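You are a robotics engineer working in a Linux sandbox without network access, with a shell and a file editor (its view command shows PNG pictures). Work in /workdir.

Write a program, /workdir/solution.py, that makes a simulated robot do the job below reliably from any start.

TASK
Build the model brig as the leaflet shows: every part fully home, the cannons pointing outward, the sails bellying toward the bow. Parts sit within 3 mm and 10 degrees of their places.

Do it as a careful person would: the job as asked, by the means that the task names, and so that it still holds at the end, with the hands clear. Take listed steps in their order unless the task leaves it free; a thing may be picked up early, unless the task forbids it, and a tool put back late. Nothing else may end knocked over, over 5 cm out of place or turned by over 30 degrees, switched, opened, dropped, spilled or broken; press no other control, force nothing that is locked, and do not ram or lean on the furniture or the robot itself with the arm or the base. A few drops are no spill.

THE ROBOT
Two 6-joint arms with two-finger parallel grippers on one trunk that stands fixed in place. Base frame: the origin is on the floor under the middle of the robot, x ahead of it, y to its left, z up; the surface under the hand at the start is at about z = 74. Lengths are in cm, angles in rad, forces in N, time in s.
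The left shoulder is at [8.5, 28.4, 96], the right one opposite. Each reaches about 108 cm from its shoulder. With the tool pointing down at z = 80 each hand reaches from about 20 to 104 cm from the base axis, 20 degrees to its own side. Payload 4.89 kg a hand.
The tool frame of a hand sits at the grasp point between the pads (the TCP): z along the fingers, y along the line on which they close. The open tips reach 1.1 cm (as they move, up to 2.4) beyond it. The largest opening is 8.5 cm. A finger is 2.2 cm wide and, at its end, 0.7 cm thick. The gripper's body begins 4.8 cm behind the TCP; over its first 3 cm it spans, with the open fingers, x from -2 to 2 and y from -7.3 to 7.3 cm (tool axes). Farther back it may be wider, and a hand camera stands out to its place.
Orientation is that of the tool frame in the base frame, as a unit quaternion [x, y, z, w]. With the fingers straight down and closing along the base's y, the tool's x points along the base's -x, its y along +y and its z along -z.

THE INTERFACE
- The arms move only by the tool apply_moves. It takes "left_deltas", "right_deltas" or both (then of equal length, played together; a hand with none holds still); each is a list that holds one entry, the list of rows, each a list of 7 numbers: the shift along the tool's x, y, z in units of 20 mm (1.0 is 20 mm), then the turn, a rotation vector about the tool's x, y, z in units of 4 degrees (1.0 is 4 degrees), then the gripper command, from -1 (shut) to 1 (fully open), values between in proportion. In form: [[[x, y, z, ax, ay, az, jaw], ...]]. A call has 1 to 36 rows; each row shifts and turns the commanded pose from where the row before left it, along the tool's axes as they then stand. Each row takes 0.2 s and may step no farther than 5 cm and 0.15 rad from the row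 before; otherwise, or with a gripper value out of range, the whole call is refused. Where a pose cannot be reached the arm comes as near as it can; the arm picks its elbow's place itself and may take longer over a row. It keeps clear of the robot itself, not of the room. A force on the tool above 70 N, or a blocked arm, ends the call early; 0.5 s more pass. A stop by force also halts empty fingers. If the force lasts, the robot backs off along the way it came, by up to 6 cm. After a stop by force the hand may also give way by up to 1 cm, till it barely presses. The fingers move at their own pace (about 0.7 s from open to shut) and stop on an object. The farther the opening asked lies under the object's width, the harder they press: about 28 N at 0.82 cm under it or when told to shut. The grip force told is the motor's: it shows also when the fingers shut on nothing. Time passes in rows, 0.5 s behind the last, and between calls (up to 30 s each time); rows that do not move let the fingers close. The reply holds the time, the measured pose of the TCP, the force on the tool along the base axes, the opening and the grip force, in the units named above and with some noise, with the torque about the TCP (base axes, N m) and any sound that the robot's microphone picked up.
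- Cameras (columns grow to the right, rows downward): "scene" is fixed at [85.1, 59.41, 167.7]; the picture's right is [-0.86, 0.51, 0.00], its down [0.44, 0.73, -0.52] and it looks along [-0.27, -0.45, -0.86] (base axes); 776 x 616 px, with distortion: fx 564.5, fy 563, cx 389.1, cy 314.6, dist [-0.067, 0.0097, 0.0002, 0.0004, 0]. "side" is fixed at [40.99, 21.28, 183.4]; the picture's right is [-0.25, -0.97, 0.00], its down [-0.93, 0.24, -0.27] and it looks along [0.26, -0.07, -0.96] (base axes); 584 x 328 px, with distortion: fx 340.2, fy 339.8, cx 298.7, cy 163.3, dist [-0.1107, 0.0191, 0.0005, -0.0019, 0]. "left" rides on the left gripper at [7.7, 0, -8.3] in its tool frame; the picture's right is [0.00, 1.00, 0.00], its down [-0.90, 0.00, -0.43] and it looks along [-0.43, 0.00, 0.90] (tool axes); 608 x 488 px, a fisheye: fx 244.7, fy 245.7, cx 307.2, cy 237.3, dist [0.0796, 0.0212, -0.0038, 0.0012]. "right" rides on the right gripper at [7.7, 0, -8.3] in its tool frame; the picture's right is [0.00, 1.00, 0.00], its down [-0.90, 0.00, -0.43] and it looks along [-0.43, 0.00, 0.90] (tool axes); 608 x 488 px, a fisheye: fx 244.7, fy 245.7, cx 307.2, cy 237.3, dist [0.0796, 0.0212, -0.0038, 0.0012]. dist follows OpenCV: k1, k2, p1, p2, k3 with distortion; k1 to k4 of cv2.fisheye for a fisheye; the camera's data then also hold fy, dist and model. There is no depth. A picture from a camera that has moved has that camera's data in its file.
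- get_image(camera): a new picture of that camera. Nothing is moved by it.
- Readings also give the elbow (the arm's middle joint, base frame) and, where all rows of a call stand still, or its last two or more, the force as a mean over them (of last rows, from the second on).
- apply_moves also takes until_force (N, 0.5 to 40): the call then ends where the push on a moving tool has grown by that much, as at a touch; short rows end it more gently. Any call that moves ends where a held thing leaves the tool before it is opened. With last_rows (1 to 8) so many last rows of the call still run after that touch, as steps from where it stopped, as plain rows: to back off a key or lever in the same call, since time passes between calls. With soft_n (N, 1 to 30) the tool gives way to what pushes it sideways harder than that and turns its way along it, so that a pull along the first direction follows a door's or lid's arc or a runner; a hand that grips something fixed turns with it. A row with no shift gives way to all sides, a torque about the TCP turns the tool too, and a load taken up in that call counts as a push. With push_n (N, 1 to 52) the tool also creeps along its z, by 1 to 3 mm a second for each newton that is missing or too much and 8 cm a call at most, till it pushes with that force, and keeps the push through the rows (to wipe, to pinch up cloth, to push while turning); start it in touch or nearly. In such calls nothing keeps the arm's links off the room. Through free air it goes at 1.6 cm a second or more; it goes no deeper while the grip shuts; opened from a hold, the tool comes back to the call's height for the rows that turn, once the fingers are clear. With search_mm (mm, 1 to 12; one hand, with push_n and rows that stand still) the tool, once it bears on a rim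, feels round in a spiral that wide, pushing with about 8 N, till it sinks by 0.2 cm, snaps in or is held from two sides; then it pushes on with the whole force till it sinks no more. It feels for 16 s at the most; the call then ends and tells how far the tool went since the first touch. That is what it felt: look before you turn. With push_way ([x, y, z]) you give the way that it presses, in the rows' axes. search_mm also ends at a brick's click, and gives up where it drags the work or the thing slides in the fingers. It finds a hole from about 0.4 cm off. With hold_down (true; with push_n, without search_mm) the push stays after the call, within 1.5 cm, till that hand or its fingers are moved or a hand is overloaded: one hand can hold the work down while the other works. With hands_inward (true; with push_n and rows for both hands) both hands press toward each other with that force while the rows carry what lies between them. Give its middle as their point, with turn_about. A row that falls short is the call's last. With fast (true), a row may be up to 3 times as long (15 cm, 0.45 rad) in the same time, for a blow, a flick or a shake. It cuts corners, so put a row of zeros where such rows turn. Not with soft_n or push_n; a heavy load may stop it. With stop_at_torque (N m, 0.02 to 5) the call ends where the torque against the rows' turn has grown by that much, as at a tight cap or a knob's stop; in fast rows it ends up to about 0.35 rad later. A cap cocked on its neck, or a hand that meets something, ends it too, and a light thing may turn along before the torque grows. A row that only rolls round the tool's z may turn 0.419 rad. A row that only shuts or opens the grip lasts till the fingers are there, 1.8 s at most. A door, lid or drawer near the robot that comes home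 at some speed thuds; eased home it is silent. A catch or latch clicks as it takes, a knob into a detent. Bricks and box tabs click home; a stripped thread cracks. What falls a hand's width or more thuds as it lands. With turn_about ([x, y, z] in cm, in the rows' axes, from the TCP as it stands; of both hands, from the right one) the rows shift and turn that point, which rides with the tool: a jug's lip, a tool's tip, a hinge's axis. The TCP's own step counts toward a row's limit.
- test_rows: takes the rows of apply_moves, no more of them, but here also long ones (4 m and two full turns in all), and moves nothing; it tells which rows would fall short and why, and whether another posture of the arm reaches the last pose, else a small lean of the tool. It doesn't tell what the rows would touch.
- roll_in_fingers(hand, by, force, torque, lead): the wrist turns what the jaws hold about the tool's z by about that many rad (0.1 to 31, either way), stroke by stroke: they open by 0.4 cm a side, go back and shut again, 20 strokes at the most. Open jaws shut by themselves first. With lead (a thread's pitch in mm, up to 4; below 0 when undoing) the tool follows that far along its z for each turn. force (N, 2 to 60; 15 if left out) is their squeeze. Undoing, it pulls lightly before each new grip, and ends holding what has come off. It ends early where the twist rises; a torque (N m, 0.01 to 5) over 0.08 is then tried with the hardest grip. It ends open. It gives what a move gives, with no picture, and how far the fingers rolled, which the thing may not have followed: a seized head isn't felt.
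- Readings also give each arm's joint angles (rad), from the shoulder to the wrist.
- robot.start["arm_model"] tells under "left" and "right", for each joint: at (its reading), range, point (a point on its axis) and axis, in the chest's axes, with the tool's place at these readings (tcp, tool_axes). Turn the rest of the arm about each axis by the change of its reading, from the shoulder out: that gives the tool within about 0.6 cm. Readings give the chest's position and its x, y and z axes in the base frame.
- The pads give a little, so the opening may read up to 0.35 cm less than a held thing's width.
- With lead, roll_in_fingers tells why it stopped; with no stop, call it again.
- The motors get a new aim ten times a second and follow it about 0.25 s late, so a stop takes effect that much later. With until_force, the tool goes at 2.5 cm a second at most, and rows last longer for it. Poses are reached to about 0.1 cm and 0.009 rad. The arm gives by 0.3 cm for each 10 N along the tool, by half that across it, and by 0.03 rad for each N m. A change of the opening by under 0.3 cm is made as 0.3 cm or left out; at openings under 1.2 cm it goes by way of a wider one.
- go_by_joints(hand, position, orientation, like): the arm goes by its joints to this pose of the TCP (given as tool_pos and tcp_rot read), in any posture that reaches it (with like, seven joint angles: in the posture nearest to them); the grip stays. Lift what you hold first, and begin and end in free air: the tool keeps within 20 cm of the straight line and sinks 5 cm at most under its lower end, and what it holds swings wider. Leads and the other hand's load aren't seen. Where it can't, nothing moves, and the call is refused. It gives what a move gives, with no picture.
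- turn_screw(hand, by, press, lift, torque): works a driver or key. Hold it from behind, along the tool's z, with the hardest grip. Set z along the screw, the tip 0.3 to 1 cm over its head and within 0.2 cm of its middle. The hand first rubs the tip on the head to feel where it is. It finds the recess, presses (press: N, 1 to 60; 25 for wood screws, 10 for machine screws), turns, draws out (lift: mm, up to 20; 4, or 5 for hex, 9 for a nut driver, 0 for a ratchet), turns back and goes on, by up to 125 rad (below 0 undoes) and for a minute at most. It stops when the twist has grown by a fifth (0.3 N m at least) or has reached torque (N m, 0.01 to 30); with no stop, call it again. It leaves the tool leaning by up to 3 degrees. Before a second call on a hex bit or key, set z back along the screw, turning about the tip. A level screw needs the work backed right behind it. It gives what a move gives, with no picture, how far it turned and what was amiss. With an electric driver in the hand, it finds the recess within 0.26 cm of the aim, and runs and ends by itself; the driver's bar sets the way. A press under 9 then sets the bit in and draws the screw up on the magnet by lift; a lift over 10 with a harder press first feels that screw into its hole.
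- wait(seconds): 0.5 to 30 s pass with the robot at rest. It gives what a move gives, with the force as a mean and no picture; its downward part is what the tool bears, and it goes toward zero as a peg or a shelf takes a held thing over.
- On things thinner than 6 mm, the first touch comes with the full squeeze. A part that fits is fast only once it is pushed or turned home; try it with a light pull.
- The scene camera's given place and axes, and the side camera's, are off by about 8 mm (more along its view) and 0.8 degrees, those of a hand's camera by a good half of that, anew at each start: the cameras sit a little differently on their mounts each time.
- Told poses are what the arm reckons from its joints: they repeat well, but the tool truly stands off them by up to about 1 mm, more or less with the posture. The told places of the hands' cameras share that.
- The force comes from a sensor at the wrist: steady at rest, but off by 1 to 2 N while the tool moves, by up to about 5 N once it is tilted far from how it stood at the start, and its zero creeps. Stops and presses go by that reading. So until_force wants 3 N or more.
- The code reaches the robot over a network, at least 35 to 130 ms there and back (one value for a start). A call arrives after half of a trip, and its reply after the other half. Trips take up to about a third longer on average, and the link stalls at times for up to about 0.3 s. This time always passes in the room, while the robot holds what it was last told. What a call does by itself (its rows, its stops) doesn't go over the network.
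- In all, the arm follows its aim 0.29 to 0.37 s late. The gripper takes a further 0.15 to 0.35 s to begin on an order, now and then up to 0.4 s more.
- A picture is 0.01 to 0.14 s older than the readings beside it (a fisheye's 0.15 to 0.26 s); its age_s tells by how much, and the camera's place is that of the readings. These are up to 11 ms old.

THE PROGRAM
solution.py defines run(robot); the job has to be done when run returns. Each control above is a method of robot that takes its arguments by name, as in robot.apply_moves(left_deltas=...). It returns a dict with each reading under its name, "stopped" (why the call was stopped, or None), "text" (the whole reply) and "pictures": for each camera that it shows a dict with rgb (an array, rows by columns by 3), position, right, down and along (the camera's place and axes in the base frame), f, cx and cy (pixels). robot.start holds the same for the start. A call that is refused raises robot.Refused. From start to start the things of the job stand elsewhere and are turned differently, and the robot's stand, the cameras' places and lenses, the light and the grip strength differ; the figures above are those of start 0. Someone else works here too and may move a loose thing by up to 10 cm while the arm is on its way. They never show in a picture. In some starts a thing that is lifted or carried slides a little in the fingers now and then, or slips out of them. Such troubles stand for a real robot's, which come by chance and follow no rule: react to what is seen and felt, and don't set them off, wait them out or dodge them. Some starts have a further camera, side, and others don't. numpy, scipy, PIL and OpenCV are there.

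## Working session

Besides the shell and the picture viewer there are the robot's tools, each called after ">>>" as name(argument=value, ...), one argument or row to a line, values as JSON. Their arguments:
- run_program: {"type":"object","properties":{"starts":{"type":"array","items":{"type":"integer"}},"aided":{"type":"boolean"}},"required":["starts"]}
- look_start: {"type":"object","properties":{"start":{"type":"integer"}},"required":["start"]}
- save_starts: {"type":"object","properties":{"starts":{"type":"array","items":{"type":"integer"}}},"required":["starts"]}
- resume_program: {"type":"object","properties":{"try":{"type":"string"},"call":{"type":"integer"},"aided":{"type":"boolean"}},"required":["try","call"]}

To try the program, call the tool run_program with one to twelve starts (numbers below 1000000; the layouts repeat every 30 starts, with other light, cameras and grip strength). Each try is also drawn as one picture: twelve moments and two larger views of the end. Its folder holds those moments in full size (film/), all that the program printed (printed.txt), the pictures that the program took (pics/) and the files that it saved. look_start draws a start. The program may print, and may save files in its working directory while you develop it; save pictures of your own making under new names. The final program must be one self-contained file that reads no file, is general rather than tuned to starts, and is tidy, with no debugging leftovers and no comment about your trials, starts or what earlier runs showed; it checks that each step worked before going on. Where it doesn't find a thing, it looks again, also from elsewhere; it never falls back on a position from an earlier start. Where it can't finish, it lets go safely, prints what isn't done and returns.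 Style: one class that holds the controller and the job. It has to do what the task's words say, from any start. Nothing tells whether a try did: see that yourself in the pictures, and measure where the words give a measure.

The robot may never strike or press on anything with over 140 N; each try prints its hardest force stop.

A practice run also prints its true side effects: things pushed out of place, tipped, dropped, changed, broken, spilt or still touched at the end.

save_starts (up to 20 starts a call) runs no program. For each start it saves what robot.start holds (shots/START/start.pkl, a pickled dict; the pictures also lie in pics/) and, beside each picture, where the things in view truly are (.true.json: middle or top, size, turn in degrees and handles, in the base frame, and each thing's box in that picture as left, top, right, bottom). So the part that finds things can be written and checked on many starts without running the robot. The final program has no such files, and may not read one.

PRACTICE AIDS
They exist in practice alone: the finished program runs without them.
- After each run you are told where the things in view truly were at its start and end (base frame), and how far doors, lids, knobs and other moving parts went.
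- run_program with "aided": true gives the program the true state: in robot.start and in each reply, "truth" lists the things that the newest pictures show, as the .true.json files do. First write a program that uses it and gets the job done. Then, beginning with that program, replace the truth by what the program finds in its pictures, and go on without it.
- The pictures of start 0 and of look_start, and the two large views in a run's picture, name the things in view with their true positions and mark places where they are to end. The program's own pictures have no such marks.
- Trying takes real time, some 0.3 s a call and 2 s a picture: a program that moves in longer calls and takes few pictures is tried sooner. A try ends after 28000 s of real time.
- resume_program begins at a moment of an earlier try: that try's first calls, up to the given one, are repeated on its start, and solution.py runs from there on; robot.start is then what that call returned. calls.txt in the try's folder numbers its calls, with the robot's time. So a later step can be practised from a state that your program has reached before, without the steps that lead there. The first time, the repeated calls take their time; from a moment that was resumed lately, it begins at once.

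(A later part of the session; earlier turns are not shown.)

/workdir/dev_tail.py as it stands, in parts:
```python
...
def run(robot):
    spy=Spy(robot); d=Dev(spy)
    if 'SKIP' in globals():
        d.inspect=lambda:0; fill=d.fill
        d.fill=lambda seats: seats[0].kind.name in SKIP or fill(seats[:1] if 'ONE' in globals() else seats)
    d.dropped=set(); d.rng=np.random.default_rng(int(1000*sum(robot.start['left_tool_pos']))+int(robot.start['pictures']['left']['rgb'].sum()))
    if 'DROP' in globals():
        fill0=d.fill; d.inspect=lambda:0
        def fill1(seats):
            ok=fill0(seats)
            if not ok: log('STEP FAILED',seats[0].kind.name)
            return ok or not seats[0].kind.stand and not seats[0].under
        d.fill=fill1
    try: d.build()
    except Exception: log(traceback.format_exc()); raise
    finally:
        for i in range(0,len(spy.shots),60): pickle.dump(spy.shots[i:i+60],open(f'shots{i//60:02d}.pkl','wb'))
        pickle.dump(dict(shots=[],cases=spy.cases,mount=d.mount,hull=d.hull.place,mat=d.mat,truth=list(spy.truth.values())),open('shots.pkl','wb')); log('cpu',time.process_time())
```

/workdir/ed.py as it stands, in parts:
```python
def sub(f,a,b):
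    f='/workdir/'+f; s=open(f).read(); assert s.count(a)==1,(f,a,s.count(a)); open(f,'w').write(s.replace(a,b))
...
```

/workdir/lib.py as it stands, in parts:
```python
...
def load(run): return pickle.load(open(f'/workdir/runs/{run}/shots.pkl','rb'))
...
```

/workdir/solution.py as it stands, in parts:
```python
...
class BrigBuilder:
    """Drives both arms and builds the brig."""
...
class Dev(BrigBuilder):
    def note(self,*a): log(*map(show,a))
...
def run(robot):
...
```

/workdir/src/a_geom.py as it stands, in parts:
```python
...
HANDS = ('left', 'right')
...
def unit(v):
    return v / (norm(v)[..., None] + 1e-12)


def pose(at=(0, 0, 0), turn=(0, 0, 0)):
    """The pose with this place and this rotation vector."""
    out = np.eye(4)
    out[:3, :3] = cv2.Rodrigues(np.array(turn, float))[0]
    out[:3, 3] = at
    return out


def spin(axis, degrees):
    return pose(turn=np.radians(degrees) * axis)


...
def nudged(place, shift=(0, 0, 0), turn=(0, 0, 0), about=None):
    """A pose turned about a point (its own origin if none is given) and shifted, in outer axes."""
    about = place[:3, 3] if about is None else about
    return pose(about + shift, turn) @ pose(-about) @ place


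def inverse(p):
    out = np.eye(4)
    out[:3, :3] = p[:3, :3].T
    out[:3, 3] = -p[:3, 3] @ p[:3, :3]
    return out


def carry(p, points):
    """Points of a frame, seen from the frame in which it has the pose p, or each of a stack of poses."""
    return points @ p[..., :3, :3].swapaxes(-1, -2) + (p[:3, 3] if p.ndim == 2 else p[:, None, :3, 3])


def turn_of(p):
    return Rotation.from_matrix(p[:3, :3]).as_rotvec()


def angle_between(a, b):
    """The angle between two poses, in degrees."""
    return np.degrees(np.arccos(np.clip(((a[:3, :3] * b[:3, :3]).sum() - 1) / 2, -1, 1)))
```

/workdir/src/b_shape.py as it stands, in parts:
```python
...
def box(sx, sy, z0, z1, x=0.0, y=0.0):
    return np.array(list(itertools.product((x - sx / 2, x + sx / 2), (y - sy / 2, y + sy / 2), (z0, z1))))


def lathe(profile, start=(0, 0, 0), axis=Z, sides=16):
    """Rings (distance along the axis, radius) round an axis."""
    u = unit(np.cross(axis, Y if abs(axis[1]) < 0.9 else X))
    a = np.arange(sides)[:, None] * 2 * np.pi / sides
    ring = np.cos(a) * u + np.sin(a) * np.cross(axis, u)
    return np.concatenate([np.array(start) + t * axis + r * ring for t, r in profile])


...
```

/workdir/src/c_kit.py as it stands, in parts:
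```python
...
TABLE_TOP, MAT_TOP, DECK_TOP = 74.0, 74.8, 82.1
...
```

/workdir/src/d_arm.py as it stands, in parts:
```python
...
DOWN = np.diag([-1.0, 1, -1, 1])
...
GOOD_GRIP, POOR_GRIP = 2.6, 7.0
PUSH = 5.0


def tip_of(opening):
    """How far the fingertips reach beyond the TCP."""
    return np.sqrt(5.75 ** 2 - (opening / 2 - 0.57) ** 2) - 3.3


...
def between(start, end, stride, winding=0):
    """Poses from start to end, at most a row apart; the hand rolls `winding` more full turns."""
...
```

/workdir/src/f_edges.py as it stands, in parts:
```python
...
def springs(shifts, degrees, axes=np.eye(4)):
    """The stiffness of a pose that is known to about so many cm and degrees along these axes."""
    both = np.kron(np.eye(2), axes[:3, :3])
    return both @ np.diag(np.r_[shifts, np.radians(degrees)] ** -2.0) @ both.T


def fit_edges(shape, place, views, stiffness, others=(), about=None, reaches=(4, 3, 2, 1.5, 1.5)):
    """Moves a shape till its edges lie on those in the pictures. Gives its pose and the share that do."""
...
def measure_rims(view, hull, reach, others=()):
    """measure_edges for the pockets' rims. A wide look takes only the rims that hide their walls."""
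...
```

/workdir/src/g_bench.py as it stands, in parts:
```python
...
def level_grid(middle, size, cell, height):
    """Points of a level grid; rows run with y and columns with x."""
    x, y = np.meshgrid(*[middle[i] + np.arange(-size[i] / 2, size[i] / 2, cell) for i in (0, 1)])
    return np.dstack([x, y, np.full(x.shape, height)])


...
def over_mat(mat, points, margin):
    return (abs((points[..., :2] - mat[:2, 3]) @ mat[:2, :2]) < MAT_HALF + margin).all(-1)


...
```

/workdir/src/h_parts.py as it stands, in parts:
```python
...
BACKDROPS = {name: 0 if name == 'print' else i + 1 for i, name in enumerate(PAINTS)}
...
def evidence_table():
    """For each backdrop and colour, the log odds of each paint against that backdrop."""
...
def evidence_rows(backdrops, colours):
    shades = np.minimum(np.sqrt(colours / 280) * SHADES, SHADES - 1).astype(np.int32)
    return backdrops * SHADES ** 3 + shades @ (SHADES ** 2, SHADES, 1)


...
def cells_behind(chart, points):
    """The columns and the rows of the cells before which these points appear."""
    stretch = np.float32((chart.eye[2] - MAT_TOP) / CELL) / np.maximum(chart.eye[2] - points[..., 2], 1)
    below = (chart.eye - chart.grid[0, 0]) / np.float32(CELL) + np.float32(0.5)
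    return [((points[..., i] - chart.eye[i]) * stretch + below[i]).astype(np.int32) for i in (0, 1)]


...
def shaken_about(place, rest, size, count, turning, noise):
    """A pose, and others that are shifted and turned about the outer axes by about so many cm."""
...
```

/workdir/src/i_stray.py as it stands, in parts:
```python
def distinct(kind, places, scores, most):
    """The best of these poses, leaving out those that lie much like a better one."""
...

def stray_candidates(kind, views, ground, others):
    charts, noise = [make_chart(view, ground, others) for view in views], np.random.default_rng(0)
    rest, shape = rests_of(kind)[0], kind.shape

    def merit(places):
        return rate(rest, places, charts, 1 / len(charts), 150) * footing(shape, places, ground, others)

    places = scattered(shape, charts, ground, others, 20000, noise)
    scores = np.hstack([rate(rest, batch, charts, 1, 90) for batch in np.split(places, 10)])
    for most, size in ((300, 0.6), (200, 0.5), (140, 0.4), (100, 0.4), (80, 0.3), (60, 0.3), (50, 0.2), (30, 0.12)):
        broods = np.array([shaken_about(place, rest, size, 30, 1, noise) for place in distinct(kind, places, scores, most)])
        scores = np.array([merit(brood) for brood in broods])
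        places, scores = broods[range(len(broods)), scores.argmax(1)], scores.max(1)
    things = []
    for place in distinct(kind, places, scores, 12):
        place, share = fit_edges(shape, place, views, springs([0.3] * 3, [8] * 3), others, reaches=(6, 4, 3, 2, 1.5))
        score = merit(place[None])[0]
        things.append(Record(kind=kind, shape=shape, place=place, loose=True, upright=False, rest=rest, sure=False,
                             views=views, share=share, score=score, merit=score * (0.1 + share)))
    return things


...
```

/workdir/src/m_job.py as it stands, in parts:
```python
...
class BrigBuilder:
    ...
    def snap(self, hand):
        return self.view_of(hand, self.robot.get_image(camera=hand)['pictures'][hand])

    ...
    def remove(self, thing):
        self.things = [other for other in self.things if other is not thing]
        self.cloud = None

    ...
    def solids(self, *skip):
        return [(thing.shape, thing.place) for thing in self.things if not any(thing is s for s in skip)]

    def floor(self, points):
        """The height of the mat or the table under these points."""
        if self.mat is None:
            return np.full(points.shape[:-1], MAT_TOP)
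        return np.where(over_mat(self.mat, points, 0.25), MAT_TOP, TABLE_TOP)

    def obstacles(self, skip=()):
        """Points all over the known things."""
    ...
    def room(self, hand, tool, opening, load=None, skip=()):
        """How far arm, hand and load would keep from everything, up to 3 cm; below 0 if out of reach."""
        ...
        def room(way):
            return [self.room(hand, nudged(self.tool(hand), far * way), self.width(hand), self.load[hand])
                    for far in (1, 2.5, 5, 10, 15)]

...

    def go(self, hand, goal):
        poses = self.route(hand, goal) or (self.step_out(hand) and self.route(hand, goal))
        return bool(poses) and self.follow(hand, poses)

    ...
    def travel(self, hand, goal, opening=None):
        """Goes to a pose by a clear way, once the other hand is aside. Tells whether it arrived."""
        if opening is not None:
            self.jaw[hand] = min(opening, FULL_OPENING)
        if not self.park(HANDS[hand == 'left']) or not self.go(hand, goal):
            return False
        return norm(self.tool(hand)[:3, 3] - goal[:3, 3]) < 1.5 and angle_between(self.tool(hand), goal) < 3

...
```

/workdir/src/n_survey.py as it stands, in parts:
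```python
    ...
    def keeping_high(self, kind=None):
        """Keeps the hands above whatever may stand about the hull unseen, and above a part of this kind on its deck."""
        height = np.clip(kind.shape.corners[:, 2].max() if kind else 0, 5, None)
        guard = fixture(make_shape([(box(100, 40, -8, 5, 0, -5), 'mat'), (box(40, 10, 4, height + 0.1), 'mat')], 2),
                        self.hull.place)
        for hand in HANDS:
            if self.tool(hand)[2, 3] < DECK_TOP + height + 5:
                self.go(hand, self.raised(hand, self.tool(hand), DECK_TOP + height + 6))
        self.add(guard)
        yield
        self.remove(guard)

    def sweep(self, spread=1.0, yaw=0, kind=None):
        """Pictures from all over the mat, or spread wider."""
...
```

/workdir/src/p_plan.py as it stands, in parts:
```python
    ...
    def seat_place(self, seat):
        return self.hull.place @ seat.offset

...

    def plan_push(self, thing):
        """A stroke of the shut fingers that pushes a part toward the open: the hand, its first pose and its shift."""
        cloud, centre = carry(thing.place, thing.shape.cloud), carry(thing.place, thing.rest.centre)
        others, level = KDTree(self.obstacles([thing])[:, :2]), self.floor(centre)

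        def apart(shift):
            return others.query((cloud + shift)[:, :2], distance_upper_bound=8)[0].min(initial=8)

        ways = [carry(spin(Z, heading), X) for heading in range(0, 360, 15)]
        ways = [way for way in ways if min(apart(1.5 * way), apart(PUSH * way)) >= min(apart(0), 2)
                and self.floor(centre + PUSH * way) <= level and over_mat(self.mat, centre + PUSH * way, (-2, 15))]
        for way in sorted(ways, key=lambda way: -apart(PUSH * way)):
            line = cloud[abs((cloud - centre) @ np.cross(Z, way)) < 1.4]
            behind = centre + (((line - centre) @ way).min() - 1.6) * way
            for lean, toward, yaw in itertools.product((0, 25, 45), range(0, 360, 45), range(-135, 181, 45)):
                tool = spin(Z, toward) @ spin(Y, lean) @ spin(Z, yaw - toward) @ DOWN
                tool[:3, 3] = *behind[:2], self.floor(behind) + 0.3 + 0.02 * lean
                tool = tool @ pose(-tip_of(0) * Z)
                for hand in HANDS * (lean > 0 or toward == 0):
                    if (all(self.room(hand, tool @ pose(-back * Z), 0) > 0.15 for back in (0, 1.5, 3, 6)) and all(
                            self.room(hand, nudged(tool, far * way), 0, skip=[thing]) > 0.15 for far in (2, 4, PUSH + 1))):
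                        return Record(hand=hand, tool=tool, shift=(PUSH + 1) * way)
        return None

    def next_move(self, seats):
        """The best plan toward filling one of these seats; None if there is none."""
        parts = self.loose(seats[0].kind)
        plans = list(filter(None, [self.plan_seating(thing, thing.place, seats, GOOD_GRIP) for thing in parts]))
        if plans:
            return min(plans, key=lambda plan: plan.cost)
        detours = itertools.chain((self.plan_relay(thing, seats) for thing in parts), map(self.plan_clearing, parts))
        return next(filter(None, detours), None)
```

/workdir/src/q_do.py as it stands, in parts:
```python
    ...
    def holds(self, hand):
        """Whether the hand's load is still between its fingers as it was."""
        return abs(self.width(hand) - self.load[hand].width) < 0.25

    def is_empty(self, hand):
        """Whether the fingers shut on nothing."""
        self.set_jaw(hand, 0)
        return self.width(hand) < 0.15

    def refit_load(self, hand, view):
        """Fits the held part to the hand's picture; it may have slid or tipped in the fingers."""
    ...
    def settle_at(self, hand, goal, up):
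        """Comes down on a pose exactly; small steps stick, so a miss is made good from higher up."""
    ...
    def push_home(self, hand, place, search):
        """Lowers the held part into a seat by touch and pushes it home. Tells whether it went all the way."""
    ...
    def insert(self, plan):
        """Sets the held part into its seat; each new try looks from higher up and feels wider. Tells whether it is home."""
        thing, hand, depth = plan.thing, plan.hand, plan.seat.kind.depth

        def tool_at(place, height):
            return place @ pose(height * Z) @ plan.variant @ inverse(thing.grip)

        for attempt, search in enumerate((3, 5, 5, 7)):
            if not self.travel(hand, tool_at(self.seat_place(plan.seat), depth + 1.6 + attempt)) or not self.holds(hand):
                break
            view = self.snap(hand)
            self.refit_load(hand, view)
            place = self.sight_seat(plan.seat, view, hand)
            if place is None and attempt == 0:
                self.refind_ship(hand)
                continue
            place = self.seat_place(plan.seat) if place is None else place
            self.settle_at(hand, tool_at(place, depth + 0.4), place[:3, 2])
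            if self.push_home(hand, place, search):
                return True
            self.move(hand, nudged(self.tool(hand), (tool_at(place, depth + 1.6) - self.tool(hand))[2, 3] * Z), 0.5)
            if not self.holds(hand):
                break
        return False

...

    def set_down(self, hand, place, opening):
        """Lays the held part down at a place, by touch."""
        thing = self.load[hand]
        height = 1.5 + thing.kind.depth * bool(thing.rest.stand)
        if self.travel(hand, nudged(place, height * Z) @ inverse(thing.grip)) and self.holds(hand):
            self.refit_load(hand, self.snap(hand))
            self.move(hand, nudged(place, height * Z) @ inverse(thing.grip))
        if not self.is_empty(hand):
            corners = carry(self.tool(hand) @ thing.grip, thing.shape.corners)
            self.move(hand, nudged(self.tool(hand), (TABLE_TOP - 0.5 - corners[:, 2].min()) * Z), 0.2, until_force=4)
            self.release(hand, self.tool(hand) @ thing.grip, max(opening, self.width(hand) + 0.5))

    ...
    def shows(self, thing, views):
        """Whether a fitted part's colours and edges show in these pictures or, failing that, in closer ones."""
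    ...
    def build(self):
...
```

```bash
cd /workdir && (timeout 560 python3 t24.py 4 cannon boat 'deck house' helm > h1.txt 2>&1 & timeout 560 python3 t24.py 4 mast 'wide sail' topmast 'narrow sail' pennant > h2.txt 2>&1; wait); cat h1.txt h2.txt | cut -c1-200
```

```text
cannon [-1.  0.  0.] 3 2 3 3 cpu 14.8
cannon [1. 0. 0.] 3 2 3 3 cpu 11.5
     2 ok [-10.   0.] [65. -3.] Rl c0.1 w2.2 t0/0 ->1.0 | PUSH True [-5. -1.] 0s | Rr c4.6 w4.1 t9/45 ->0.0 | Rl c4.9 w4.1 t46/45 ->1.0 | Sl c0.6 w1.6 t0/0 56s
     3 ok [-7.  8.] [80.  2.] Rl c0.1 w1.8 t0/0 ->1.0 | PUSH True [-2.  4.] 9s | Rr c4.7 w4.1 t9/45 ->0.0 | Rr c5.2 w4.1 t45/45 ->1.0 | Sr c0.7 w1.6 t0/0 59s
cannon [-0.8   0.   -0.59] 3 3 4 4 cpu 39.9
mast [-1.    0.   -0.02] 2 1 1 1 cpu 0.5
wide sail [-0.88 -0.02 -0.47] 3 2 2 2 cpu 5.0
     3 FAIL [ 1. 23.] [80.  7.] PUSH False [0. 0.] 1s 4s
wide sail [0.85 0.   0.53] 2 3 2 X cpu 2.0
topmast [ 0.98 -0.11 -0.15] 2 2 2 2 cpu 3.9
topmast [-0.92 -0.38 -0.13] 1 3 2 3 cpu 5.1
topmast [-0.79  0.6  -0.12] 2 2 2 2 cpu 1.4
topmast [0. 0. 1.] 1 1 1 1 cpu 0.2
narrow sail [-0.87 -0.02 -0.5 ] 2 2 1 2 cpu 3.6
     1 ok [-12.   7.] [80.  2.] PUSH True [-5. -1.] 0s | Sr c4.0 w1.44 t12/45 5s
     3 ok [-12.   9.] [80.  7.] PUSH True [-3.  3.] 0s | Sr c4.1 w1.44 t12/45 4s
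narrow sail [0.84 0.   0.54] 2 1 1 1 cpu 3.1
pennant [0. 1. 0.] 2 2 2 3 cpu 11.3
     0 ok [-9.  9.] [65. -3.] PUSH True [-4.  2.] 0s | Rr c2.8 w1.4 t61/30 ->1.0 | Sl c0.3 w1.4 t0/0 33s
pennant [ 0. -1.  0.] 2 3 1 2 cpu 13.8
pennant [1. 0. 0.] 3 1 3 2 cpu 12.6
pennant [0. 0. 1.] 1 1 1 1 cpu 0.9
     1 ok [-10.   2.] [70.  7.] PUSH True [-5. -1.] 1s | Sl c1.4 w1.4 t22/30 50s
pennant [-0.78  0.    0.63] 2 1 1 1 cpu 19.6
```

```bash
cd /workdir && cat > final.sh <<'E'
#!/bin/bash
cd /workdir
{ cat src/[a-y]_*.py | grep -v 'self\.note('; printf '\n\ndef run(robot):\n    BrigBuilder(robot).build()\n'; } > solution.py
python3 -m py_compile solution.py; awk 'length>120{print FILENAME": "FNR": "length}' solution.py; wc solution.py
E
chmod +x final.sh; tail -c 200 src/q_do.py | cat -A | tail -3; awk 'length>120{print FILENAME":"FNR":"length": "$0}' src/*.py; python3 -m pyflakes --version; python3 -m pycodestyle --version
```

```text
            self.park(hand)$
        undone = [seat.kind.name for seat in self.seats if seat.part is None]$
        print('Not fitted: ' + ', '.join(undone) if undone else 'The brig is built.')$
src/b_shape.py:11:123:           'cloth': (0.05, (72, 76, 50), (112, 102, 72), (145, 130, 99), (175, 155, 120), (195, 187, 160), (245, 225, 200)),
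src/c_kit.py:56:127:     wheel = [(lathe([(-x, r), (x, r)], (0, 0, 2.6), X, sides), 'wheel') for x, r, sides in ((0.13, 1.22, 16), (0.55, 0.13, 8))]
src/c_kit.py:57:123:     return [(box(1.8, 2.0, 0, 1.0), 'brown')] + wheel + [(box(0.39, 1.05, 1.0, 3.07, x), 'brown') for x in (-0.705, 0.705)]
src/g_bench.py:39:124:         sums = [cv2.matchTemplate(a, b, cv2.TM_CCORR) for a, b in ((image, pattern), (image, within), (image ** 2, within))]
src/g_bench.py:50:126:     grid = level_grid((75, 5), (100, 140), 0.4, DECK_TOP) if near is None else level_grid(near[:, 3], (72, 72), 0.4, DECK_TOP)
src/h_parts.py:39:121:         odds = [evidence_table()[evidence_rows(BACKDROPS[name], colours), shape.skin_paint] for name in ('table', 'tan')]
src/h_parts.py:51:121:     chart = Record(eye=np.float32(eye), grid=np.float32(grid), rows=np.int32(evidence_rows(ground.shows(grid), colours)),
src/h_parts.py:75:132:         contour, mask = cv2.convexHull(np.stack(cells_behind(chart, carry(place, corners)), 1)), np.zeros_like(chart.rows, np.uint8)
src/h_parts.py:209:121:         place = fit_edges(rest.shape, place, views, springs((0.3, 0.3, 0.3), (8, 8, 8)), others, reaches=(6, 4, 3, 2))[0]
src/h_parts.py:241:124:         alike = thing.kind is best.kind and any(angle_between(thing.place @ v, best.place) < 20 for v in best.kind.variants)
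src/i_stray.py:48:124:         broods = np.array([shaken_about(place, rest, size, 30, 1, noise) for place in distinct(kind, places, scores, most)])
src/m_job.py:193:123:         """A picture of the target, from the clear pose that is nearest to the one asked for and sees past these solids."""
src/n_survey.py:135:122:         stances = [((-4, -4, 0), 26, 25, 15), ((9, -8, 0), 26, 60, 0), ((9, 8, 0), 26, -60, 0), ((-4, 4, 0), 26, -25, 15)]
src/n_survey.py:163:122:             rims, gain, miss, clear = measure_rims(view, nudged(self.hull.place, moved[:3], moved[3:], at), reach, others)
src/p_plan.py:41:121:             failures = sum(g is None and side == hand and angle_between(tool, other) < 25 for side, other in kind.failed)
src/p_plan.py:122:123:                             self.room(hand, nudged(tool, far * way), 0, skip=[thing]) > 0.15 for far in (2, 4, PUSH + 1))):
src/q_do.py:67:124:         others = self.solids(self.hull, *[other.part for other in seat.under]) + [(load.shape, self.tool(hand) @ load.grip)]
src/q_do.py:118:124:         """Sets the held part into its seat; each new try looks from higher up and feels wider. Tells whether it is home."""
src/q_do.py:125:121:             if not self.travel(hand, tool_at(self.seat_place(plan.seat), depth + 1.6 + attempt)) or not self.holds(hand):
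python3.13: No module named pyflakes
python3.13: No module named pycodestyle
```

```bash
cd /workdir && cp -r src old/src7 && python3 - <<'E'
from ed import *
sub('src/b_shape.py',"""(175, 155, 120), (195, 187, 160), (245, 225, 200)),""","""(175, 155, 120), (195, 187, 160),
                    (245, 225, 200)),""")
sub('src/c_kit.py',"""    wheel = [(lathe([(-x, r), (x, r)], (0, 0, 2.6), X, sides), 'wheel') for x, r, sides in ((0.13, 1.22, 16), (0.55, 0.13, 8))]
    return [(box(1.8, 2.0, 0, 1.0), 'brown')] + wheel + [(box(0.39, 1.05, 1.0, 3.07, x), 'brown') for x in (-0.705, 0.705)]
""","""    wheel = [(lathe([(-x, radius), (x, radius)], (0, 0, 2.6), X, sides), 'wheel')
             for x, radius, sides in ((0.13, 1.22, 16), (0.55, 0.13, 8))]
    posts = [(box(0.39, 1.05, 1.0, 3.07, x), 'brown') for x in (-0.705, 0.705)]
    return [(box(1.8, 2.0, 0, 1.0), 'brown')] + wheel + posts
""")
sub('src/g_bench.py',"""        sums = [cv2.matchTemplate(a, b, cv2.TM_CCORR) for a, b in ((image, pattern), (image, within), (image ** 2, within))]
""","""        sums = [cv2.matchTemplate(a, b, cv2.TM_CCORR)
                for a, b in ((image, pattern), (image, within), (image ** 2, within))]
""")
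sub('src/g_bench.py',"""    grid = level_grid((75, 5), (100, 140), 0.4, DECK_TOP) if near is None else level_grid(near[:, 3], (72, 72), 0.4, DECK_TOP)
    yaws = range(0, 360, 6) if near is None else np.degrees(turn_of(near)[2]) + np.arange(-30, 31, 6)
""","""    grid, yaws = level_grid((75, 5), (100, 140), 0.4, DECK_TOP), range(0, 360, 6)
    if near is not None:
        grid = level_grid(near[:, 3], (72, 72), 0.4, DECK_TOP)
        yaws = np.degrees(turn_of(near)[2]) + np.arange(-30, 31, 6)
""")
sub('src/h_parts.py',"""        odds = [evidence_table()[evidence_rows(BACKDROPS[name], colours), shape.skin_paint] for name in ('table', 'tan')]
""","""        odds = [evidence_table()[evidence_rows(BACKDROPS[name], colours), shape.skin_paint]
                for name in ('table', 'tan')]
""")
sub('src/h_parts.py',"""    chart = Record(eye=np.float32(eye), grid=np.float32(grid), rows=np.int32(evidence_rows(ground.shows(grid), colours)),
                   tops=np.float32(np.where(seen, 0, np.inf)))
""","""    chart = Record(eye=np.float32(eye), grid=np.float32(grid), tops=np.float32(np.where(seen, 0, np.inf)),
                   rows=np.int32(evidence_rows(ground.shows(grid), colours)))
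""")
sub('src/h_parts.py',"""        contour, mask = cv2.convexHull(np.stack(cells_behind(chart, carry(place, corners)), 1)), np.zeros_like(chart.rows, np.uint8)
        cv2.polylines(cv2.fillConvexPoly(mask, contour, BACKDROPS[paint] + 1), [contour], True, 1, 2)
""","""        contour = cv2.convexHull(np.stack(cells_behind(chart, carry(place, corners)), 1))
        mask = cv2.fillConvexPoly(np.zeros_like(chart.rows, np.uint8), contour, BACKDROPS[paint] + 1)
        cv2.polylines(mask, [contour], True, 1, 2)
""")
sub('src/h_parts.py',"""        place = fit_edges(rest.shape, place, views, springs((0.3, 0.3, 0.3), (8, 8, 8)), others, reaches=(6, 4, 3, 2))[0]
""","""        place = fit_edges(rest.shape, place, views, springs([0.3] * 3, [8] * 3), others, reaches=(6, 4, 3, 2))[0]
""")
sub('src/h_parts.py',"""        alike = thing.kind is best.kind and any(angle_between(thing.place @ v, best.place) < 20 for v in best.kind.variants)
        best.sure &= best.share > 0.38 and (alike or 1.25 * thing.merit < best.merit)
""","""        alike = any(angle_between(thing.place @ variant, best.place) < 20 for variant in best.kind.variants)
        best.sure &= best.share > 0.38 and (alike and thing.kind is best.kind or 1.25 * thing.merit < best.merit)
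""")
sub('src/i_stray.py',"""        broods = np.array([shaken_about(place, rest, size, 30, 1, noise) for place in distinct(kind, places, scores, most)])
""","""        places = distinct(kind, places, scores, most)
        broods = np.array([shaken_about(place, rest, size, 30, 1, noise) for place in places])
""")
sub('src/i_stray.py',"""def stray_candidates(kind, views, ground, others):
""","""def stray_candidates(kind, views, ground, others):
    \"\"\"The likeliest lies of a part, bred from random ones and fitted by their edges.\"\"\"
""")
sub('src/m_job.py',"""A picture of the target, from the clear pose that is nearest to the one asked for and sees past these solids.""","""A picture of the target, from the clear pose nearest to the one asked for that sees past these solids.""")
sub('src/m_job.py',"""    def go(self, hand, goal):
""","""    def go(self, hand, goal):
        \"\"\"Follows a clear way to a pose. Tells whether there was one and nothing stopped the hand.\"\"\"
""")
sub('src/n_survey.py',"""        stances = [((-4, -4, 0), 26, 25, 15), ((9, -8, 0), 26, 60, 0), ((9, 8, 0), 26, -60, 0), ((-4, 4, 0), 26, -25, 15)]
""","""        stances = [((-4, -4, 0), 26, 25, 15), ((9, -8, 0), 26, 60, 0),
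                   ((9, 8, 0), 26, -60, 0), ((-4, 4, 0), 26, -25, 15)]
""")
sub('src/n_survey.py',"""            rims, gain, miss, clear = measure_rims(view, nudged(self.hull.place, moved[:3], moved[3:], at), reach, others)
""","""            hull = nudged(self.hull.place, moved[:3], moved[3:], at)
            rims, gain, miss, clear = measure_rims(view, hull, reach, others)
""")
sub('src/n_survey.py',"""        yield
        self.remove(guard)
""","""        try:
            yield
        finally:
            self.remove(guard)
""")
sub('src/p_plan.py',"""            failures = sum(g is None and side == hand and angle_between(tool, other) < 25 for side, other in kind.failed)
""","""            failures = sum(g is None and by == hand and angle_between(tool, other) < 25 for by, other in kind.failed)
""")
between('src/p_plan.py',"    def plan_push(self, thing):","    def next_move(",'''    def plan_stroke(self, thing, start, shift):
        """A hand and its first pose for a stroke of the shut fingers along the bench that meets this part alone."""
        for lean, toward, yaw in itertools.product((0, 25, 45), range(0, 360, 45), range(-135, 181, 45)):
            tool = spin(Z, toward) @ spin(Y, lean) @ spin(Z, yaw - toward) @ DOWN
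            tool[:3, 3] = *start[:2], self.floor(start) + 0.3 + 0.02 * lean
            tool = tool @ pose(-tip_of(0) * Z)
            checks = [(tool @ pose(-back * Z), []) for back in (0, 1.5, 3, 6)]
            checks += [(nudged(tool, third / 3 * shift), [thing]) for third in (1, 2, 3)]
            for hand in HANDS * (lean > 0 or toward == 0):
                if all(self.room(hand, p, 0, skip=skip) > 0.15 for p, skip in checks):
                    return Record(hand=hand, tool=tool, shift=shift)
        return None

    def plan_push(self, thing):
        """A stroke that pushes a part toward the open; None if there is none."""
        cloud, centre = carry(thing.place, thing.shape.cloud), carry(thing.place, thing.rest.centre)
        others, level = KDTree(self.obstacles([thing])[:, :2]), self.floor(centre)

        def apart(shift):
            return others.query((cloud + shift)[:, :2], distance_upper_bound=8)[0].min(initial=8)

        shifts = [carry(spin(Z, heading), far * X) for far in (5, 2.5) for heading in range(0, 360, 15)]
        shifts = [shift for shift in shifts if min(apart(0.3 * shift), apart(shift)) >= min(apart(0), 2)
                  and self.floor(centre + shift) <= level and over_mat(self.mat, centre + shift, (-2, 15))]
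        for shift in sorted(shifts, key=lambda shift: -apart(shift)):
            way = unit(shift)
            line = cloud[abs((cloud - centre) @ np.cross(Z, way)) < 1.4]
            plan = self.plan_stroke(thing, centre + (((line - centre) @ way).min() - 1.6) * way, shift + way)
            if plan:
                return plan
        return None

''')
sub('src/d_arm.py',"PUSH = 5.0\n","")
sub('src/q_do.py',"""        others = self.solids(self.hull, *[other.part for other in seat.under]) + [(load.shape, self.tool(hand) @ load.grip)]
""","""        others = self.solids(self.hull, *[other.part for other in seat.under])
        others.append((load.shape, self.tool(hand) @ load.grip))
""")
sub('src/q_do.py',"Sets the held part into its seat; each new try looks from higher up and feels wider. Tells whether it is home.","Sets the held part into its seat, feeling wider at each attempt. Tells whether it is home.")
sub('src/q_do.py',"""            if not self.travel(hand, tool_at(self.seat_place(plan.seat), depth + 1.6 + attempt)) or not self.holds(hand):
""","""            above = tool_at(self.seat_place(plan.seat), depth + 1.6 + attempt)
            if not self.travel(hand, above) or not self.holds(hand):
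""")
between('src/q_do.py',"    def set_down(","        if not self.is_empty(hand):",'''    def set_down(self, hand, place, opening):
        """Lays the held part down at a place, or puts it back on its stand there, by touch."""
        thing = self.load[hand]
        depth = thing.kind.depth if thing.rest.stand and place is thing.place else 0
        if self.travel(hand, nudged(place, (depth + 1.5) * Z) @ inverse(thing.grip)) and self.holds(hand):
            self.refit_load(hand, self.snap(hand))
            self.settle_at(hand, nudged(place, (depth + 1) * Z) @ inverse(thing.grip), Z)
            if depth:
                self.push_home(hand, place, 5)
''')
E
awk 'length>120{print FILENAME":"FNR":"length": "$0}' src/*.py; : > dev_head.py; ./mk.sh; timeout 300 python3 t24.py 4 'narrow sail' | cut -c1-200
```

```text
narrow sail [-0.87 -0.02 -0.5 ] 2 2 1 2 cpu 3.3
     1 ok [-12.   7.] [80.  2.] PUSH True [-5. -1.] 0s | Sr c4.0 w1.44 t12/45 4s
     3 ok [-12.   9.] [80.  7.] PUSH True [-2.  4.] 0s | Rl c2.8 w1.44 t10/12 ->0.5 | Sr c2.5 w1.44 t12/45 5s
narrow sail [0.84 0.   0.54] 2 1 1 2 cpu 3.1
```

>>> run_program(
  starts=[87,88,89,60,62,64,65,68],
)

```text
start 87: the program ran to its end; ended at 997 s after 515 calls; force stops 1, the hardest at 70 N; side effects: none; picture: runs/021_start87/film.png
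truly, at the start (base frame, cm): ship cannon middle [65.6, 38.9, 76.1], turned 124.0 degrees; ship cannon middle [55.1, 22.2, 76.1], turned 171.0 degrees; ship cannon middle [66.9, 13.9, 76.1], turned -6.0 degrees; ship cannon middle [61.9, 18.0, 76.1], turned -63.0 degrees; deck house middle [64.8, -1.5, 76.7], turned -165.0 degrees; ship boat middle [64.8, 25.1, 76.0], turned 114.0 degrees; ship helm middle [56.6, -4.5, 76.8], turned -119.0 degrees; thick mast middle [81.0, -17.0, 80.9], turned -90.0 degrees; wide sail middle [78.0, 51.2, 78.9], turned -90.0 degrees; topmast middle [63.1, -11.1, 79.5], turned -94.0 degrees; narrow sail middle [62.0, 51.2, 79.1], turned -90.0 degrees; pennant middle [55.0, -25.8, 76.8], turned 82.0 degrees; thick mast middle [81.0, -24.0, 80.9], turned -90.0 degrees; wide sail middle [78.0, 43.7, 78.9], turned -90.0 degrees; topmast middle [55.2, -19.6, 79.5], turned 77.0 degrees; narrow sail middle [62.0, 43.7, 79.1], turned -90.0 degrees
truly, at the end (base frame, cm): ship cannon middle [78.7, 19.5, 82.9], turned 90.0 degrees; ship cannon middle [71.3, 19.5, 82.9], turned -90.0 degrees; ship cannon middle [78.7, 11.0, 82.9], turned 90.0 degrees; ship cannon middle [71.4, 11.0, 82.9], turned -90.0 degrees; deck house middle [75.0, 28.3, 83.5], turned -89.0 degrees; ship boat middle [75.1, 15.2, 82.8], turned 90.0 degrees; ship helm middle [75.0, 33.4, 83.6], turned -90.0 degrees; thick mast middle [75.0, 23.3, 86.1], turned -90.0 degrees; wide sail middle [75.1, 22.4, 88.0], turned -90.0 degrees; topmast middle [75.1, 23.2, 95.6], turned -90.0 degrees; narrow sail middle [75.1, 22.4, 96.4], turned -90.0 degrees; pennant middle [75.1, 21.8, 101.0], turned -90.0 degrees; thick mast middle [75.0, 6.5, 86.1], turned -90.0 degrees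; wide sail middle [75.1, 5.6, 88.0], turned -90.0 degrees; topmast middle [75.1, 6.4, 95.6], turned 90.0 degrees; narrow sail middle [75.1, 5.6, 96.4], turned -89.0 degrees
The brig is built.

start 88: the program ran to its end; ended at 838 s after 412 calls; force stops 0; side effects: none; picture: runs/021_start88/film.png
truly, at the start (base frame, cm): ship cannon middle [52.5, -8.2, 75.9], turned 123.0 degrees; ship cannon middle [63.7, 36.4, 76.1], turned 13.0 degrees; ship cannon middle [60.7, 5.0, 76.1], turned -88.0 degrees; ship cannon middle [65.7, 0.7, 76.1], turned -84.0 degrees; deck house middle [63.1, -28.2, 76.7], turned 77.0 degrees; ship boat middle [61.5, -8.5, 76.0], turned -84.0 degrees; ship helm middle [55.3, -18.2, 76.8], turned 11.0 degrees; thick mast middle [81.0, -37.0, 80.9], turned -90.0 degrees; wide sail middle [78.0, 31.2, 78.9], turned -90.0 degrees; topmast middle [59.1, -48.1, 79.5], turned -171.0 degrees; narrow sail middle [62.0, 31.2, 79.1], turned -90.0 degrees; pennant middle [67.5, -34.7, 76.8], turned -41.0 degrees; thick mast middle [81.0, -44.0, 80.9], turned -90.0 degrees; wide sail middle [78.0, 23.7, 78.9], turned -90.0 degrees; topmast middle [86.0, -29.8, 79.5], turned -18.0 degrees; narrow sail middle [62.0, 23.7, 79.1], turned -90.0 degrees
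truly, at the end (base frame, cm): ship cannon middle [78.7, -9.0, 82.9], turned 90.0 degrees; ship cannon middle [78.7, -0.5, 82.9], turned 90.0 degrees; ship cannon middle [71.3, -9.0, 82.9], turned -89.0 degrees; ship cannon middle [71.3, -0.5, 82.9], turned -89.0 degrees; deck house middle [75.0, 8.3, 83.5], turned 90.0 degrees; ship boat middle [75.1, -4.7, 82.8], turned -90.0 degrees; ship helm middle [75.0, 13.4, 83.6], turned 90.0 degrees; thick mast middle [75.0, -13.5, 86.1], turned -89.0 degrees; wide sail middle [75.1, -14.4, 88.0], turned -89.0 degrees; topmast middle [75.1, -13.5, 95.6], turned -179.0 degrees; narrow sail middle [75.1, 2.4, 96.4], turned -90.0 degrees; pennant middle [75.1, -15.0, 101.0], turned -89.0 degrees; thick mast middle [75.0, 3.3, 86.1], turned -90.0 degrees; wide sail middle [75.1, 2.4, 88.0], turned -90.0 degrees; topmast middle [75.1, 3.3, 95.5], turned 0.0 degrees; narrow sail middle [75.1, -14.4, 96.4], turned -89.0 degrees
The brig is built.

start 89: the program ran to its end; ended at 762 s after 381 calls; force stops 0; side effects: none; picture: runs/021_start89/film.png
truly, at the start (base frame, cm): ship cannon middle [42.8, 21.0, 76.1], turned -83.0 degrees; ship cannon middle [38.2, 14.7, 76.1], turned -28.0 degrees; ship cannon middle [45.2, 11.7, 76.1], turned -68.0 degrees; ship cannon middle [50.9, 1.1, 76.1], turned 155.0 degrees; deck house middle [41.8, -6.5, 76.7], turned 109.0 degrees; ship boat middle [46.5, 1.5, 76.0], turned -84.0 degrees; ship helm middle [49.8, -13.0, 76.8], turned -60.0 degrees; thick mast middle [66.0, -27.0, 80.9], turned -90.0 degrees; wide sail middle [63.0, 41.2, 78.9], turned -90.0 degrees; topmast middle [42.4, -24.3, 79.5], turned 125.0 degrees; narrow sail middle [47.0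, 41.2, 79.1], turned -90.0 degrees; pennant middle [50.0, -36.2, 76.8], turned -48.0 degrees; thick mast middle [66.0, -34.0, 80.9], turned -90.0 degrees; wide sail middle [63.0, 33.7, 78.9], turned -90.0 degrees; topmast middle [57.0, -30.3, 79.5], turned 39.0 degrees; narrow sail middle [47.0, 33.7, 79.1], turned -90.0 degrees
truly, at the end (base frame, cm): ship cannon middle [56.3, 1.0, 82.9], turned -90.0 degrees; ship cannon middle [63.7, 1.0, 82.9], turned 90.0 degrees; ship cannon middle [63.7, 9.5, 82.9], turned 90.0 degrees; ship cannon middle [56.3, 9.5, 82.9], turned -90.0 degrees; deck house middle [60.0, 18.3, 83.5], turned -90.0 degrees; ship boat middle [60.0, 5.2, 82.8], turned -90.0 degrees; ship helm middle [60.0, 23.4, 83.6], turned 90.0 degrees; thick mast middle [60.0, -3.5, 86.1], turned -90.0 degrees; wide sail middle [60.0, 12.4, 88.0], turned -90.0 degrees; topmast middle [60.0, -3.6, 95.6], turned 90.0 degrees; narrow sail middle [60.0, 12.4, 96.4], turned -90.0 degrees; pennant middle [60.0, -5.1, 101.0], turned -89.0 degrees; thick mast middle [60.0, 13.3, 86.1], turned -90.0 degrees; wide sail middle [60.0, -4.4, 88.0], turned -90.0 degrees; topmast middle [60.1, 13.2, 95.5], turned 0.0 degrees; narrow sail middle [60.0, -4.4, 96.4], turned -90.0 degrees
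The brig is built.

start 60: the program ran to its end; ended at 717 s after 379 calls; force stops 0; side effects: none; picture: runs/021_start60/film.png
truly, at the start (base frame, cm): ship cannon middle [70.0, 51.7, 76.1], turned 135.0 degrees; ship cannon middle [51.2, 6.3, 76.1], turned 43.0 degrees; ship cannon middle [57.2, 8.3, 76.1], turned -139.0 degrees; ship cannon middle [55.7, 14.4, 76.1], turned -81.0 degrees; deck house middle [55.4, -9.2, 76.7], turned 99.0 degrees; ship boat middle [58.7, 1.5, 76.0], turned 12.0 degrees; ship helm middle [48.9, 1.1, 76.8], turned 16.0 degrees; thick mast middle [76.0, -22.0, 80.9], turned -90.0 degrees; wide sail middle [73.0, 46.2, 78.9], turned -90.0 degrees; topmast middle [81.9, -14.5, 79.5], turned 167.0 degrees; narrow sail middle [57.0, 46.2, 79.1], turned -90.0 degrees; pennant middle [54.8, -16.3, 76.8], turned 10.0 degrees; thick mast middle [76.0, -29.0, 80.9], turned -90.0 degrees; wide sail middle [73.0, 38.7, 78.9], turned -90.0 degrees; topmast middle [48.6, -16.5, 79.5], turned 10.0 degrees; narrow sail middle [57.0, 38.7, 79.1], turned -90.0 degrees
truly, at the end (base frame, cm): ship cannon middle [73.7, 14.5, 82.9], turned 90.0 degrees; ship cannon middle [73.7, 6.0, 82.9], turned 90.0 degrees; ship cannon middle [66.3, 14.5, 82.9], turned -90.0 degrees; ship cannon middle [66.3, 6.0, 82.9], turned -90.0 degrees; deck house middle [70.0, 23.3, 83.5], turned 90.0 degrees; ship boat middle [70.0, 10.2, 82.8], turned -90.0 degrees; ship helm middle [70.0, 28.4, 83.6], turned -90.0 degrees; thick mast middle [70.0, 18.3, 86.1], turned -90.0 degrees; wide sail middle [70.0, 17.4, 88.0], turned -90.0 degrees; topmast middle [70.0, 1.4, 95.5], turned -180.0 degrees; narrow sail middle [70.0,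 17.4, 96.4], turned -90.0 degrees; pennant middle [70.0, 16.8, 101.0], turned -90.0 degrees; thick mast middle [70.0, 1.5, 86.1], turned -90.0 degrees; wide sail middle [70.1, 0.6, 88.0], turned -90.0 degrees; topmast middle [70.0, 18.2, 95.6], turned 90.0 degrees; narrow sail middle [70.0, 0.6, 96.4], turned -90.0 degrees
The brig is built.

start 62: the program ran to its end; ended at 697 s after 373 calls; force stops 0; side effects: none; picture: runs/021_start62/film.png
truly, at the start (base frame, cm): ship cannon middle [64.2, 36.5, 76.1], turned -153.0 degrees; ship cannon middle [49.1, 19.0, 76.1], turned 118.0 degrees; ship cannon middle [55.6, 6.4, 76.1], turned 118.0 degrees; ship cannon middle [58.2, 0.6, 76.1], turned -144.0 degrees; deck house middle [50.4, -25.1, 76.7], turned -126.0 degrees; ship boat middle [57.1, -10.8, 76.0], turned 87.0 degrees; ship helm middle [53.7, -17.0, 76.8], turned 130.0 degrees; thick mast middle [76.0, -37.0, 80.9], turned -90.0 degrees; wide sail middle [73.0, 31.2, 78.9], turned -90.0 degrees; topmast middle [81.4, -44.9, 79.5], turned 157.0 degrees; narrow sail middle [57.0, 31.2, 79.1], turned -90.0 degrees; pennant middle [53.2, -44.8, 76.8], turned -177.0 degrees; thick mast middle [76.0, -44.0, 80.9], turned -90.0 degrees; wide sail middle [73.0, 23.7, 78.9], turned -90.0 degrees; topmast middle [80.0, -31.0, 79.5], turned 75.0 degrees; narrow sail middle [57.0, 23.7, 79.1], turned -90.0 degrees
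truly, at the end (base frame, cm): ship cannon middle [66.3, -9.0, 82.9], turned -90.0 degrees; ship cannon middle [73.7, -0.5, 82.9], turned 90.0 degrees; ship cannon middle [73.7, -9.0, 82.9], turned 90.0 degrees; ship cannon middle [66.3, -0.5, 82.9], turned -89.0 degrees; deck house middle [70.0, 8.3, 83.5], turned -90.0 degrees; ship boat middle [70.0, -4.8, 82.8], turned 90.0 degrees; ship helm middle [70.0, 13.4, 83.6], turned 90.0 degrees; thick mast middle [70.0, -13.5, 86.1], turned -90.0 degrees; wide sail middle [70.0, -14.4, 88.0], turned -90.0 degrees; topmast middle [70.0, 3.2, 95.6], turned -180.0 degrees; narrow sail middle [70.1, 2.4, 96.4], turned -90.0 degrees; pennant middle [70.1, 1.8, 101.0], turned -90.0 degrees; thick mast middle [70.0, 3.3, 86.1], turned -90.0 degrees; wide sail middle [70.0, 2.4, 88.0], turned -90.0 degrees; topmast middle [70.0, -13.6, 95.6], turned 90.0 degrees; narrow sail middle [70.0, -14.5, 96.4], turned -90.0 degrees
The brig is built.

start 64: the program ran to its end; ended at 797 s after 412 calls; force stops 0; side effects: none; picture: runs/021_start64/film.png
truly, at the start (base frame, cm): ship cannon middle [46.9, 32.2, 75.3], turned 180.0 degrees; ship cannon middle [48.9, 11.8, 76.1], turned -102.0 degrees; ship cannon middle [55.7, 15.0, 76.1], turned -88.0 degrees; ship cannon middle [59.6, 11.6, 76.1], turned 82.0 degrees; deck house middle [51.7, -6.6, 76.7], turned 14.0 degrees; ship boat middle [55.4, 0.5, 76.0], turned -160.0 degrees; ship helm middle [57.1, -11.5, 76.8], turned -93.0 degrees; thick mast middle [76.0, -27.0, 80.9], turned -90.0 degrees; wide sail middle [73.0, 41.2, 78.9], turned -90.0 degrees; topmast middle [89.6, -27.7, 75.0], turned -93.0 degrees; narrow sail middle [57.0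, 41.2, 79.1], turned -90.0 degrees; pennant middle [52.3, -36.5, 76.8], turned 108.0 degrees; thick mast middle [76.0, -34.0, 80.9], turned -90.0 degrees; wide sail middle [73.0, 33.7, 78.9], turned -90.0 degrees; topmast middle [63.7, -32.0, 79.5], turned -19.0 degrees; narrow sail middle [57.0, 33.7, 79.1], turned -90.0 degrees
truly, at the end (base frame, cm): ship cannon middle [73.7, 9.5, 82.9], turned 90.0 degrees; ship cannon middle [66.3, 1.0, 82.9], turned -90.0 degrees; ship cannon middle [66.3, 9.5, 82.9], turned -90.0 degrees; ship cannon middle [73.7, 1.0, 82.9], turned 90.0 degrees; deck house middle [70.0, 18.3, 83.5], turned -90.0 degrees; ship boat middle [70.0, 5.3, 82.8], turned 90.0 degrees; ship helm middle [70.0, 23.4, 83.6], turned -90.0 degrees; thick mast middle [70.0, 13.3, 86.1], turned -90.0 degrees; wide sail middle [70.0, 12.4, 88.0], turned -90.0 degrees; topmast middle [70.0, 13.2, 95.6], turned 180.0 degrees; narrow sail middle [70.0, 12.4, 96.4], turned -90.0 degrees; pennant middle [70.1, -4.9, 101.0], turned -89.0 degrees; thick mast middle [70.0, -3.5, 86.1], turned -90.0 degrees; wide sail middle [70.1, -4.4, 88.0], turned -90.0 degrees; topmast middle [70.1, -3.6, 95.6], turned 0.0 degrees; narrow sail middle [70.1, -4.4, 96.4], turned -90.0 degrees
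The brig is built.

start 65: the program ran to its end; ended at 817 s after 423 calls; force stops 0; side effects: none; picture: runs/021_start65/film.png
truly, at the start (base frame, cm): ship cannon middle [41.6, 9.5, 75.3], turned -169.0 degrees; ship cannon middle [45.1, 3.3, 76.1], turned -29.0 degrees; ship cannon middle [50.7, 5.0, 76.1], turned -88.0 degrees; ship cannon middle [55.9, 1.5, 76.1], turned -6.0 degrees; deck house middle [45.7, -25.3, 76.7], turned -11.0 degrees; ship boat middle [52.0, -11.3, 76.0], turned 177.0 degrees; ship helm middle [51.4, -52.9, 74.9], turned -103.0 degrees; thick mast middle [71.0, -37.0, 80.9], turned -90.0 degrees; wide sail middle [68.0, 31.2, 78.9], turned -90.0 degrees; topmast middle [47.8, -47.3, 79.5], turned -143.0 degrees; narrow sail middle [52.0, 31.2, 79.1], turned -90.0 degrees; pennant middle [49.9, -33.9, 76.8], turned -166.0 degrees; thick mast middle [71.0, -44.0, 80.9], turned -90.0 degrees; wide sail middle [68.0, 23.7, 78.9], turned -90.0 degrees; topmast middle [59.2, -43.0, 79.5], turned -144.0 degrees; narrow sail middle [52.0, 23.7, 79.1], turned -90.0 degrees
truly, at the end (base frame, cm): ship cannon middle [68.7, -9.0, 82.9], turned 90.0 degrees; ship cannon middle [61.3, -9.0, 82.9], turned -90.0 degrees; ship cannon middle [61.3, -0.5, 82.9], turned -90.0 degrees; ship cannon middle [68.7, -0.5, 82.9], turned 91.0 degrees; deck house middle [65.0, 8.3, 83.5], turned 90.0 degrees; ship boat middle [65.0, -4.7, 82.8], turned -89.0 degrees; ship helm middle [65.0, 13.4, 83.6], turned 90.0 degrees; thick mast middle [65.0, -13.5, 86.1], turned -90.0 degrees; wide sail middle [65.0, 2.4, 88.0], turned -90.0 degrees; topmast middle [65.0, -13.5, 95.6], turned 180.0 degrees; narrow sail middle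 [65.0, 2.4, 96.4], turned -90.0 degrees; pennant middle [65.1, -15.0, 101.0], turned -90.0 degrees; thick mast middle [65.0, 3.3, 86.1], turned -90.0 degrees; wide sail middle [65.0, -14.4, 88.0], turned -90.0 degrees; topmast middle [65.0, 3.2, 95.6], turned -90.0 degrees; narrow sail middle [65.0, -14.4, 96.4], turned -90.0 degrees
The brig is built.

start 68: the program ran to its end; ended at 693 s after 362 calls; force stops 0; side effects: none; picture: runs/021_start68/film.png
truly, at the start (base frame, cm): ship cannon middle [50.3, 31.8, 76.1], turned -113.0 degrees; ship cannon middle [49.9, 21.2, 76.1], turned -71.0 degrees; ship cannon middle [59.9, 20.6, 76.1], turned -57.0 degrees; ship cannon middle [55.7, 14.4, 76.1], turned -81.0 degrees; deck house middle [54.6, -1.9, 76.7], turned 42.0 degrees; ship boat middle [56.4, 10.2, 76.0], turned -166.0 degrees; ship helm middle [52.2, -13.5, 76.8], turned -118.0 degrees; thick mast middle [76.0, -22.0, 80.9], turned -90.0 degrees; wide sail middle [73.0, 46.2, 78.9], turned -90.0 degrees; topmast middle [58.9, -30.9, 79.5], turned 110.0 degrees; narrow sail middle [57.0, 46.2, 79.1], turned -90.0 degrees; pennant middle [62.9, -20.5, 76.8], turned 127.0 degrees; thick mast middle [76.0, -29.0, 80.9], turned -90.0 degrees; wide sail middle [73.0, 38.7, 78.9], turned -90.0 degrees; topmast middle [52.6, -24.2, 79.5], turned -153.0 degrees; narrow sail middle [57.0, 38.7, 79.1], turned -90.0 degrees
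truly, at the end (base frame, cm): ship cannon middle [66.3, 6.0, 82.9], turned -89.0 degrees; ship cannon middle [66.3, 14.5, 82.9], turned -90.0 degrees; ship cannon middle [73.7, 6.0, 82.9], turned 90.0 degrees; ship cannon middle [73.7, 14.5, 82.9], turned 90.0 degrees; deck house middle [70.0, 23.3, 83.5], turned -90.0 degrees; ship boat middle [70.0, 10.2, 82.8], turned 90.0 degrees; ship helm middle [70.1, 28.4, 83.6], turned -90.0 degrees; thick mast middle [70.0, 18.3, 86.1], turned -90.0 degrees; wide sail middle [70.0, 17.4, 88.0], turned -90.0 degrees; topmast middle [70.1, 1.4, 95.6], turned 90.0 degrees; narrow sail middle [70.1, 17.4, 96.4], turned -90.0 degrees; pennant middle [70.1, 16.8, 101.0], turned -89.0 degrees; thick mast middle [70.0, 1.5, 86.1], turned -90.0 degrees; wide sail middle [70.0, 0.6, 88.0], turned -90.0 degrees; topmast middle [70.1, 18.2, 95.6], turned -90.0 degrees; narrow sail middle [70.1, 0.6, 96.4], turned -90.0 degrees
The brig is built.
```

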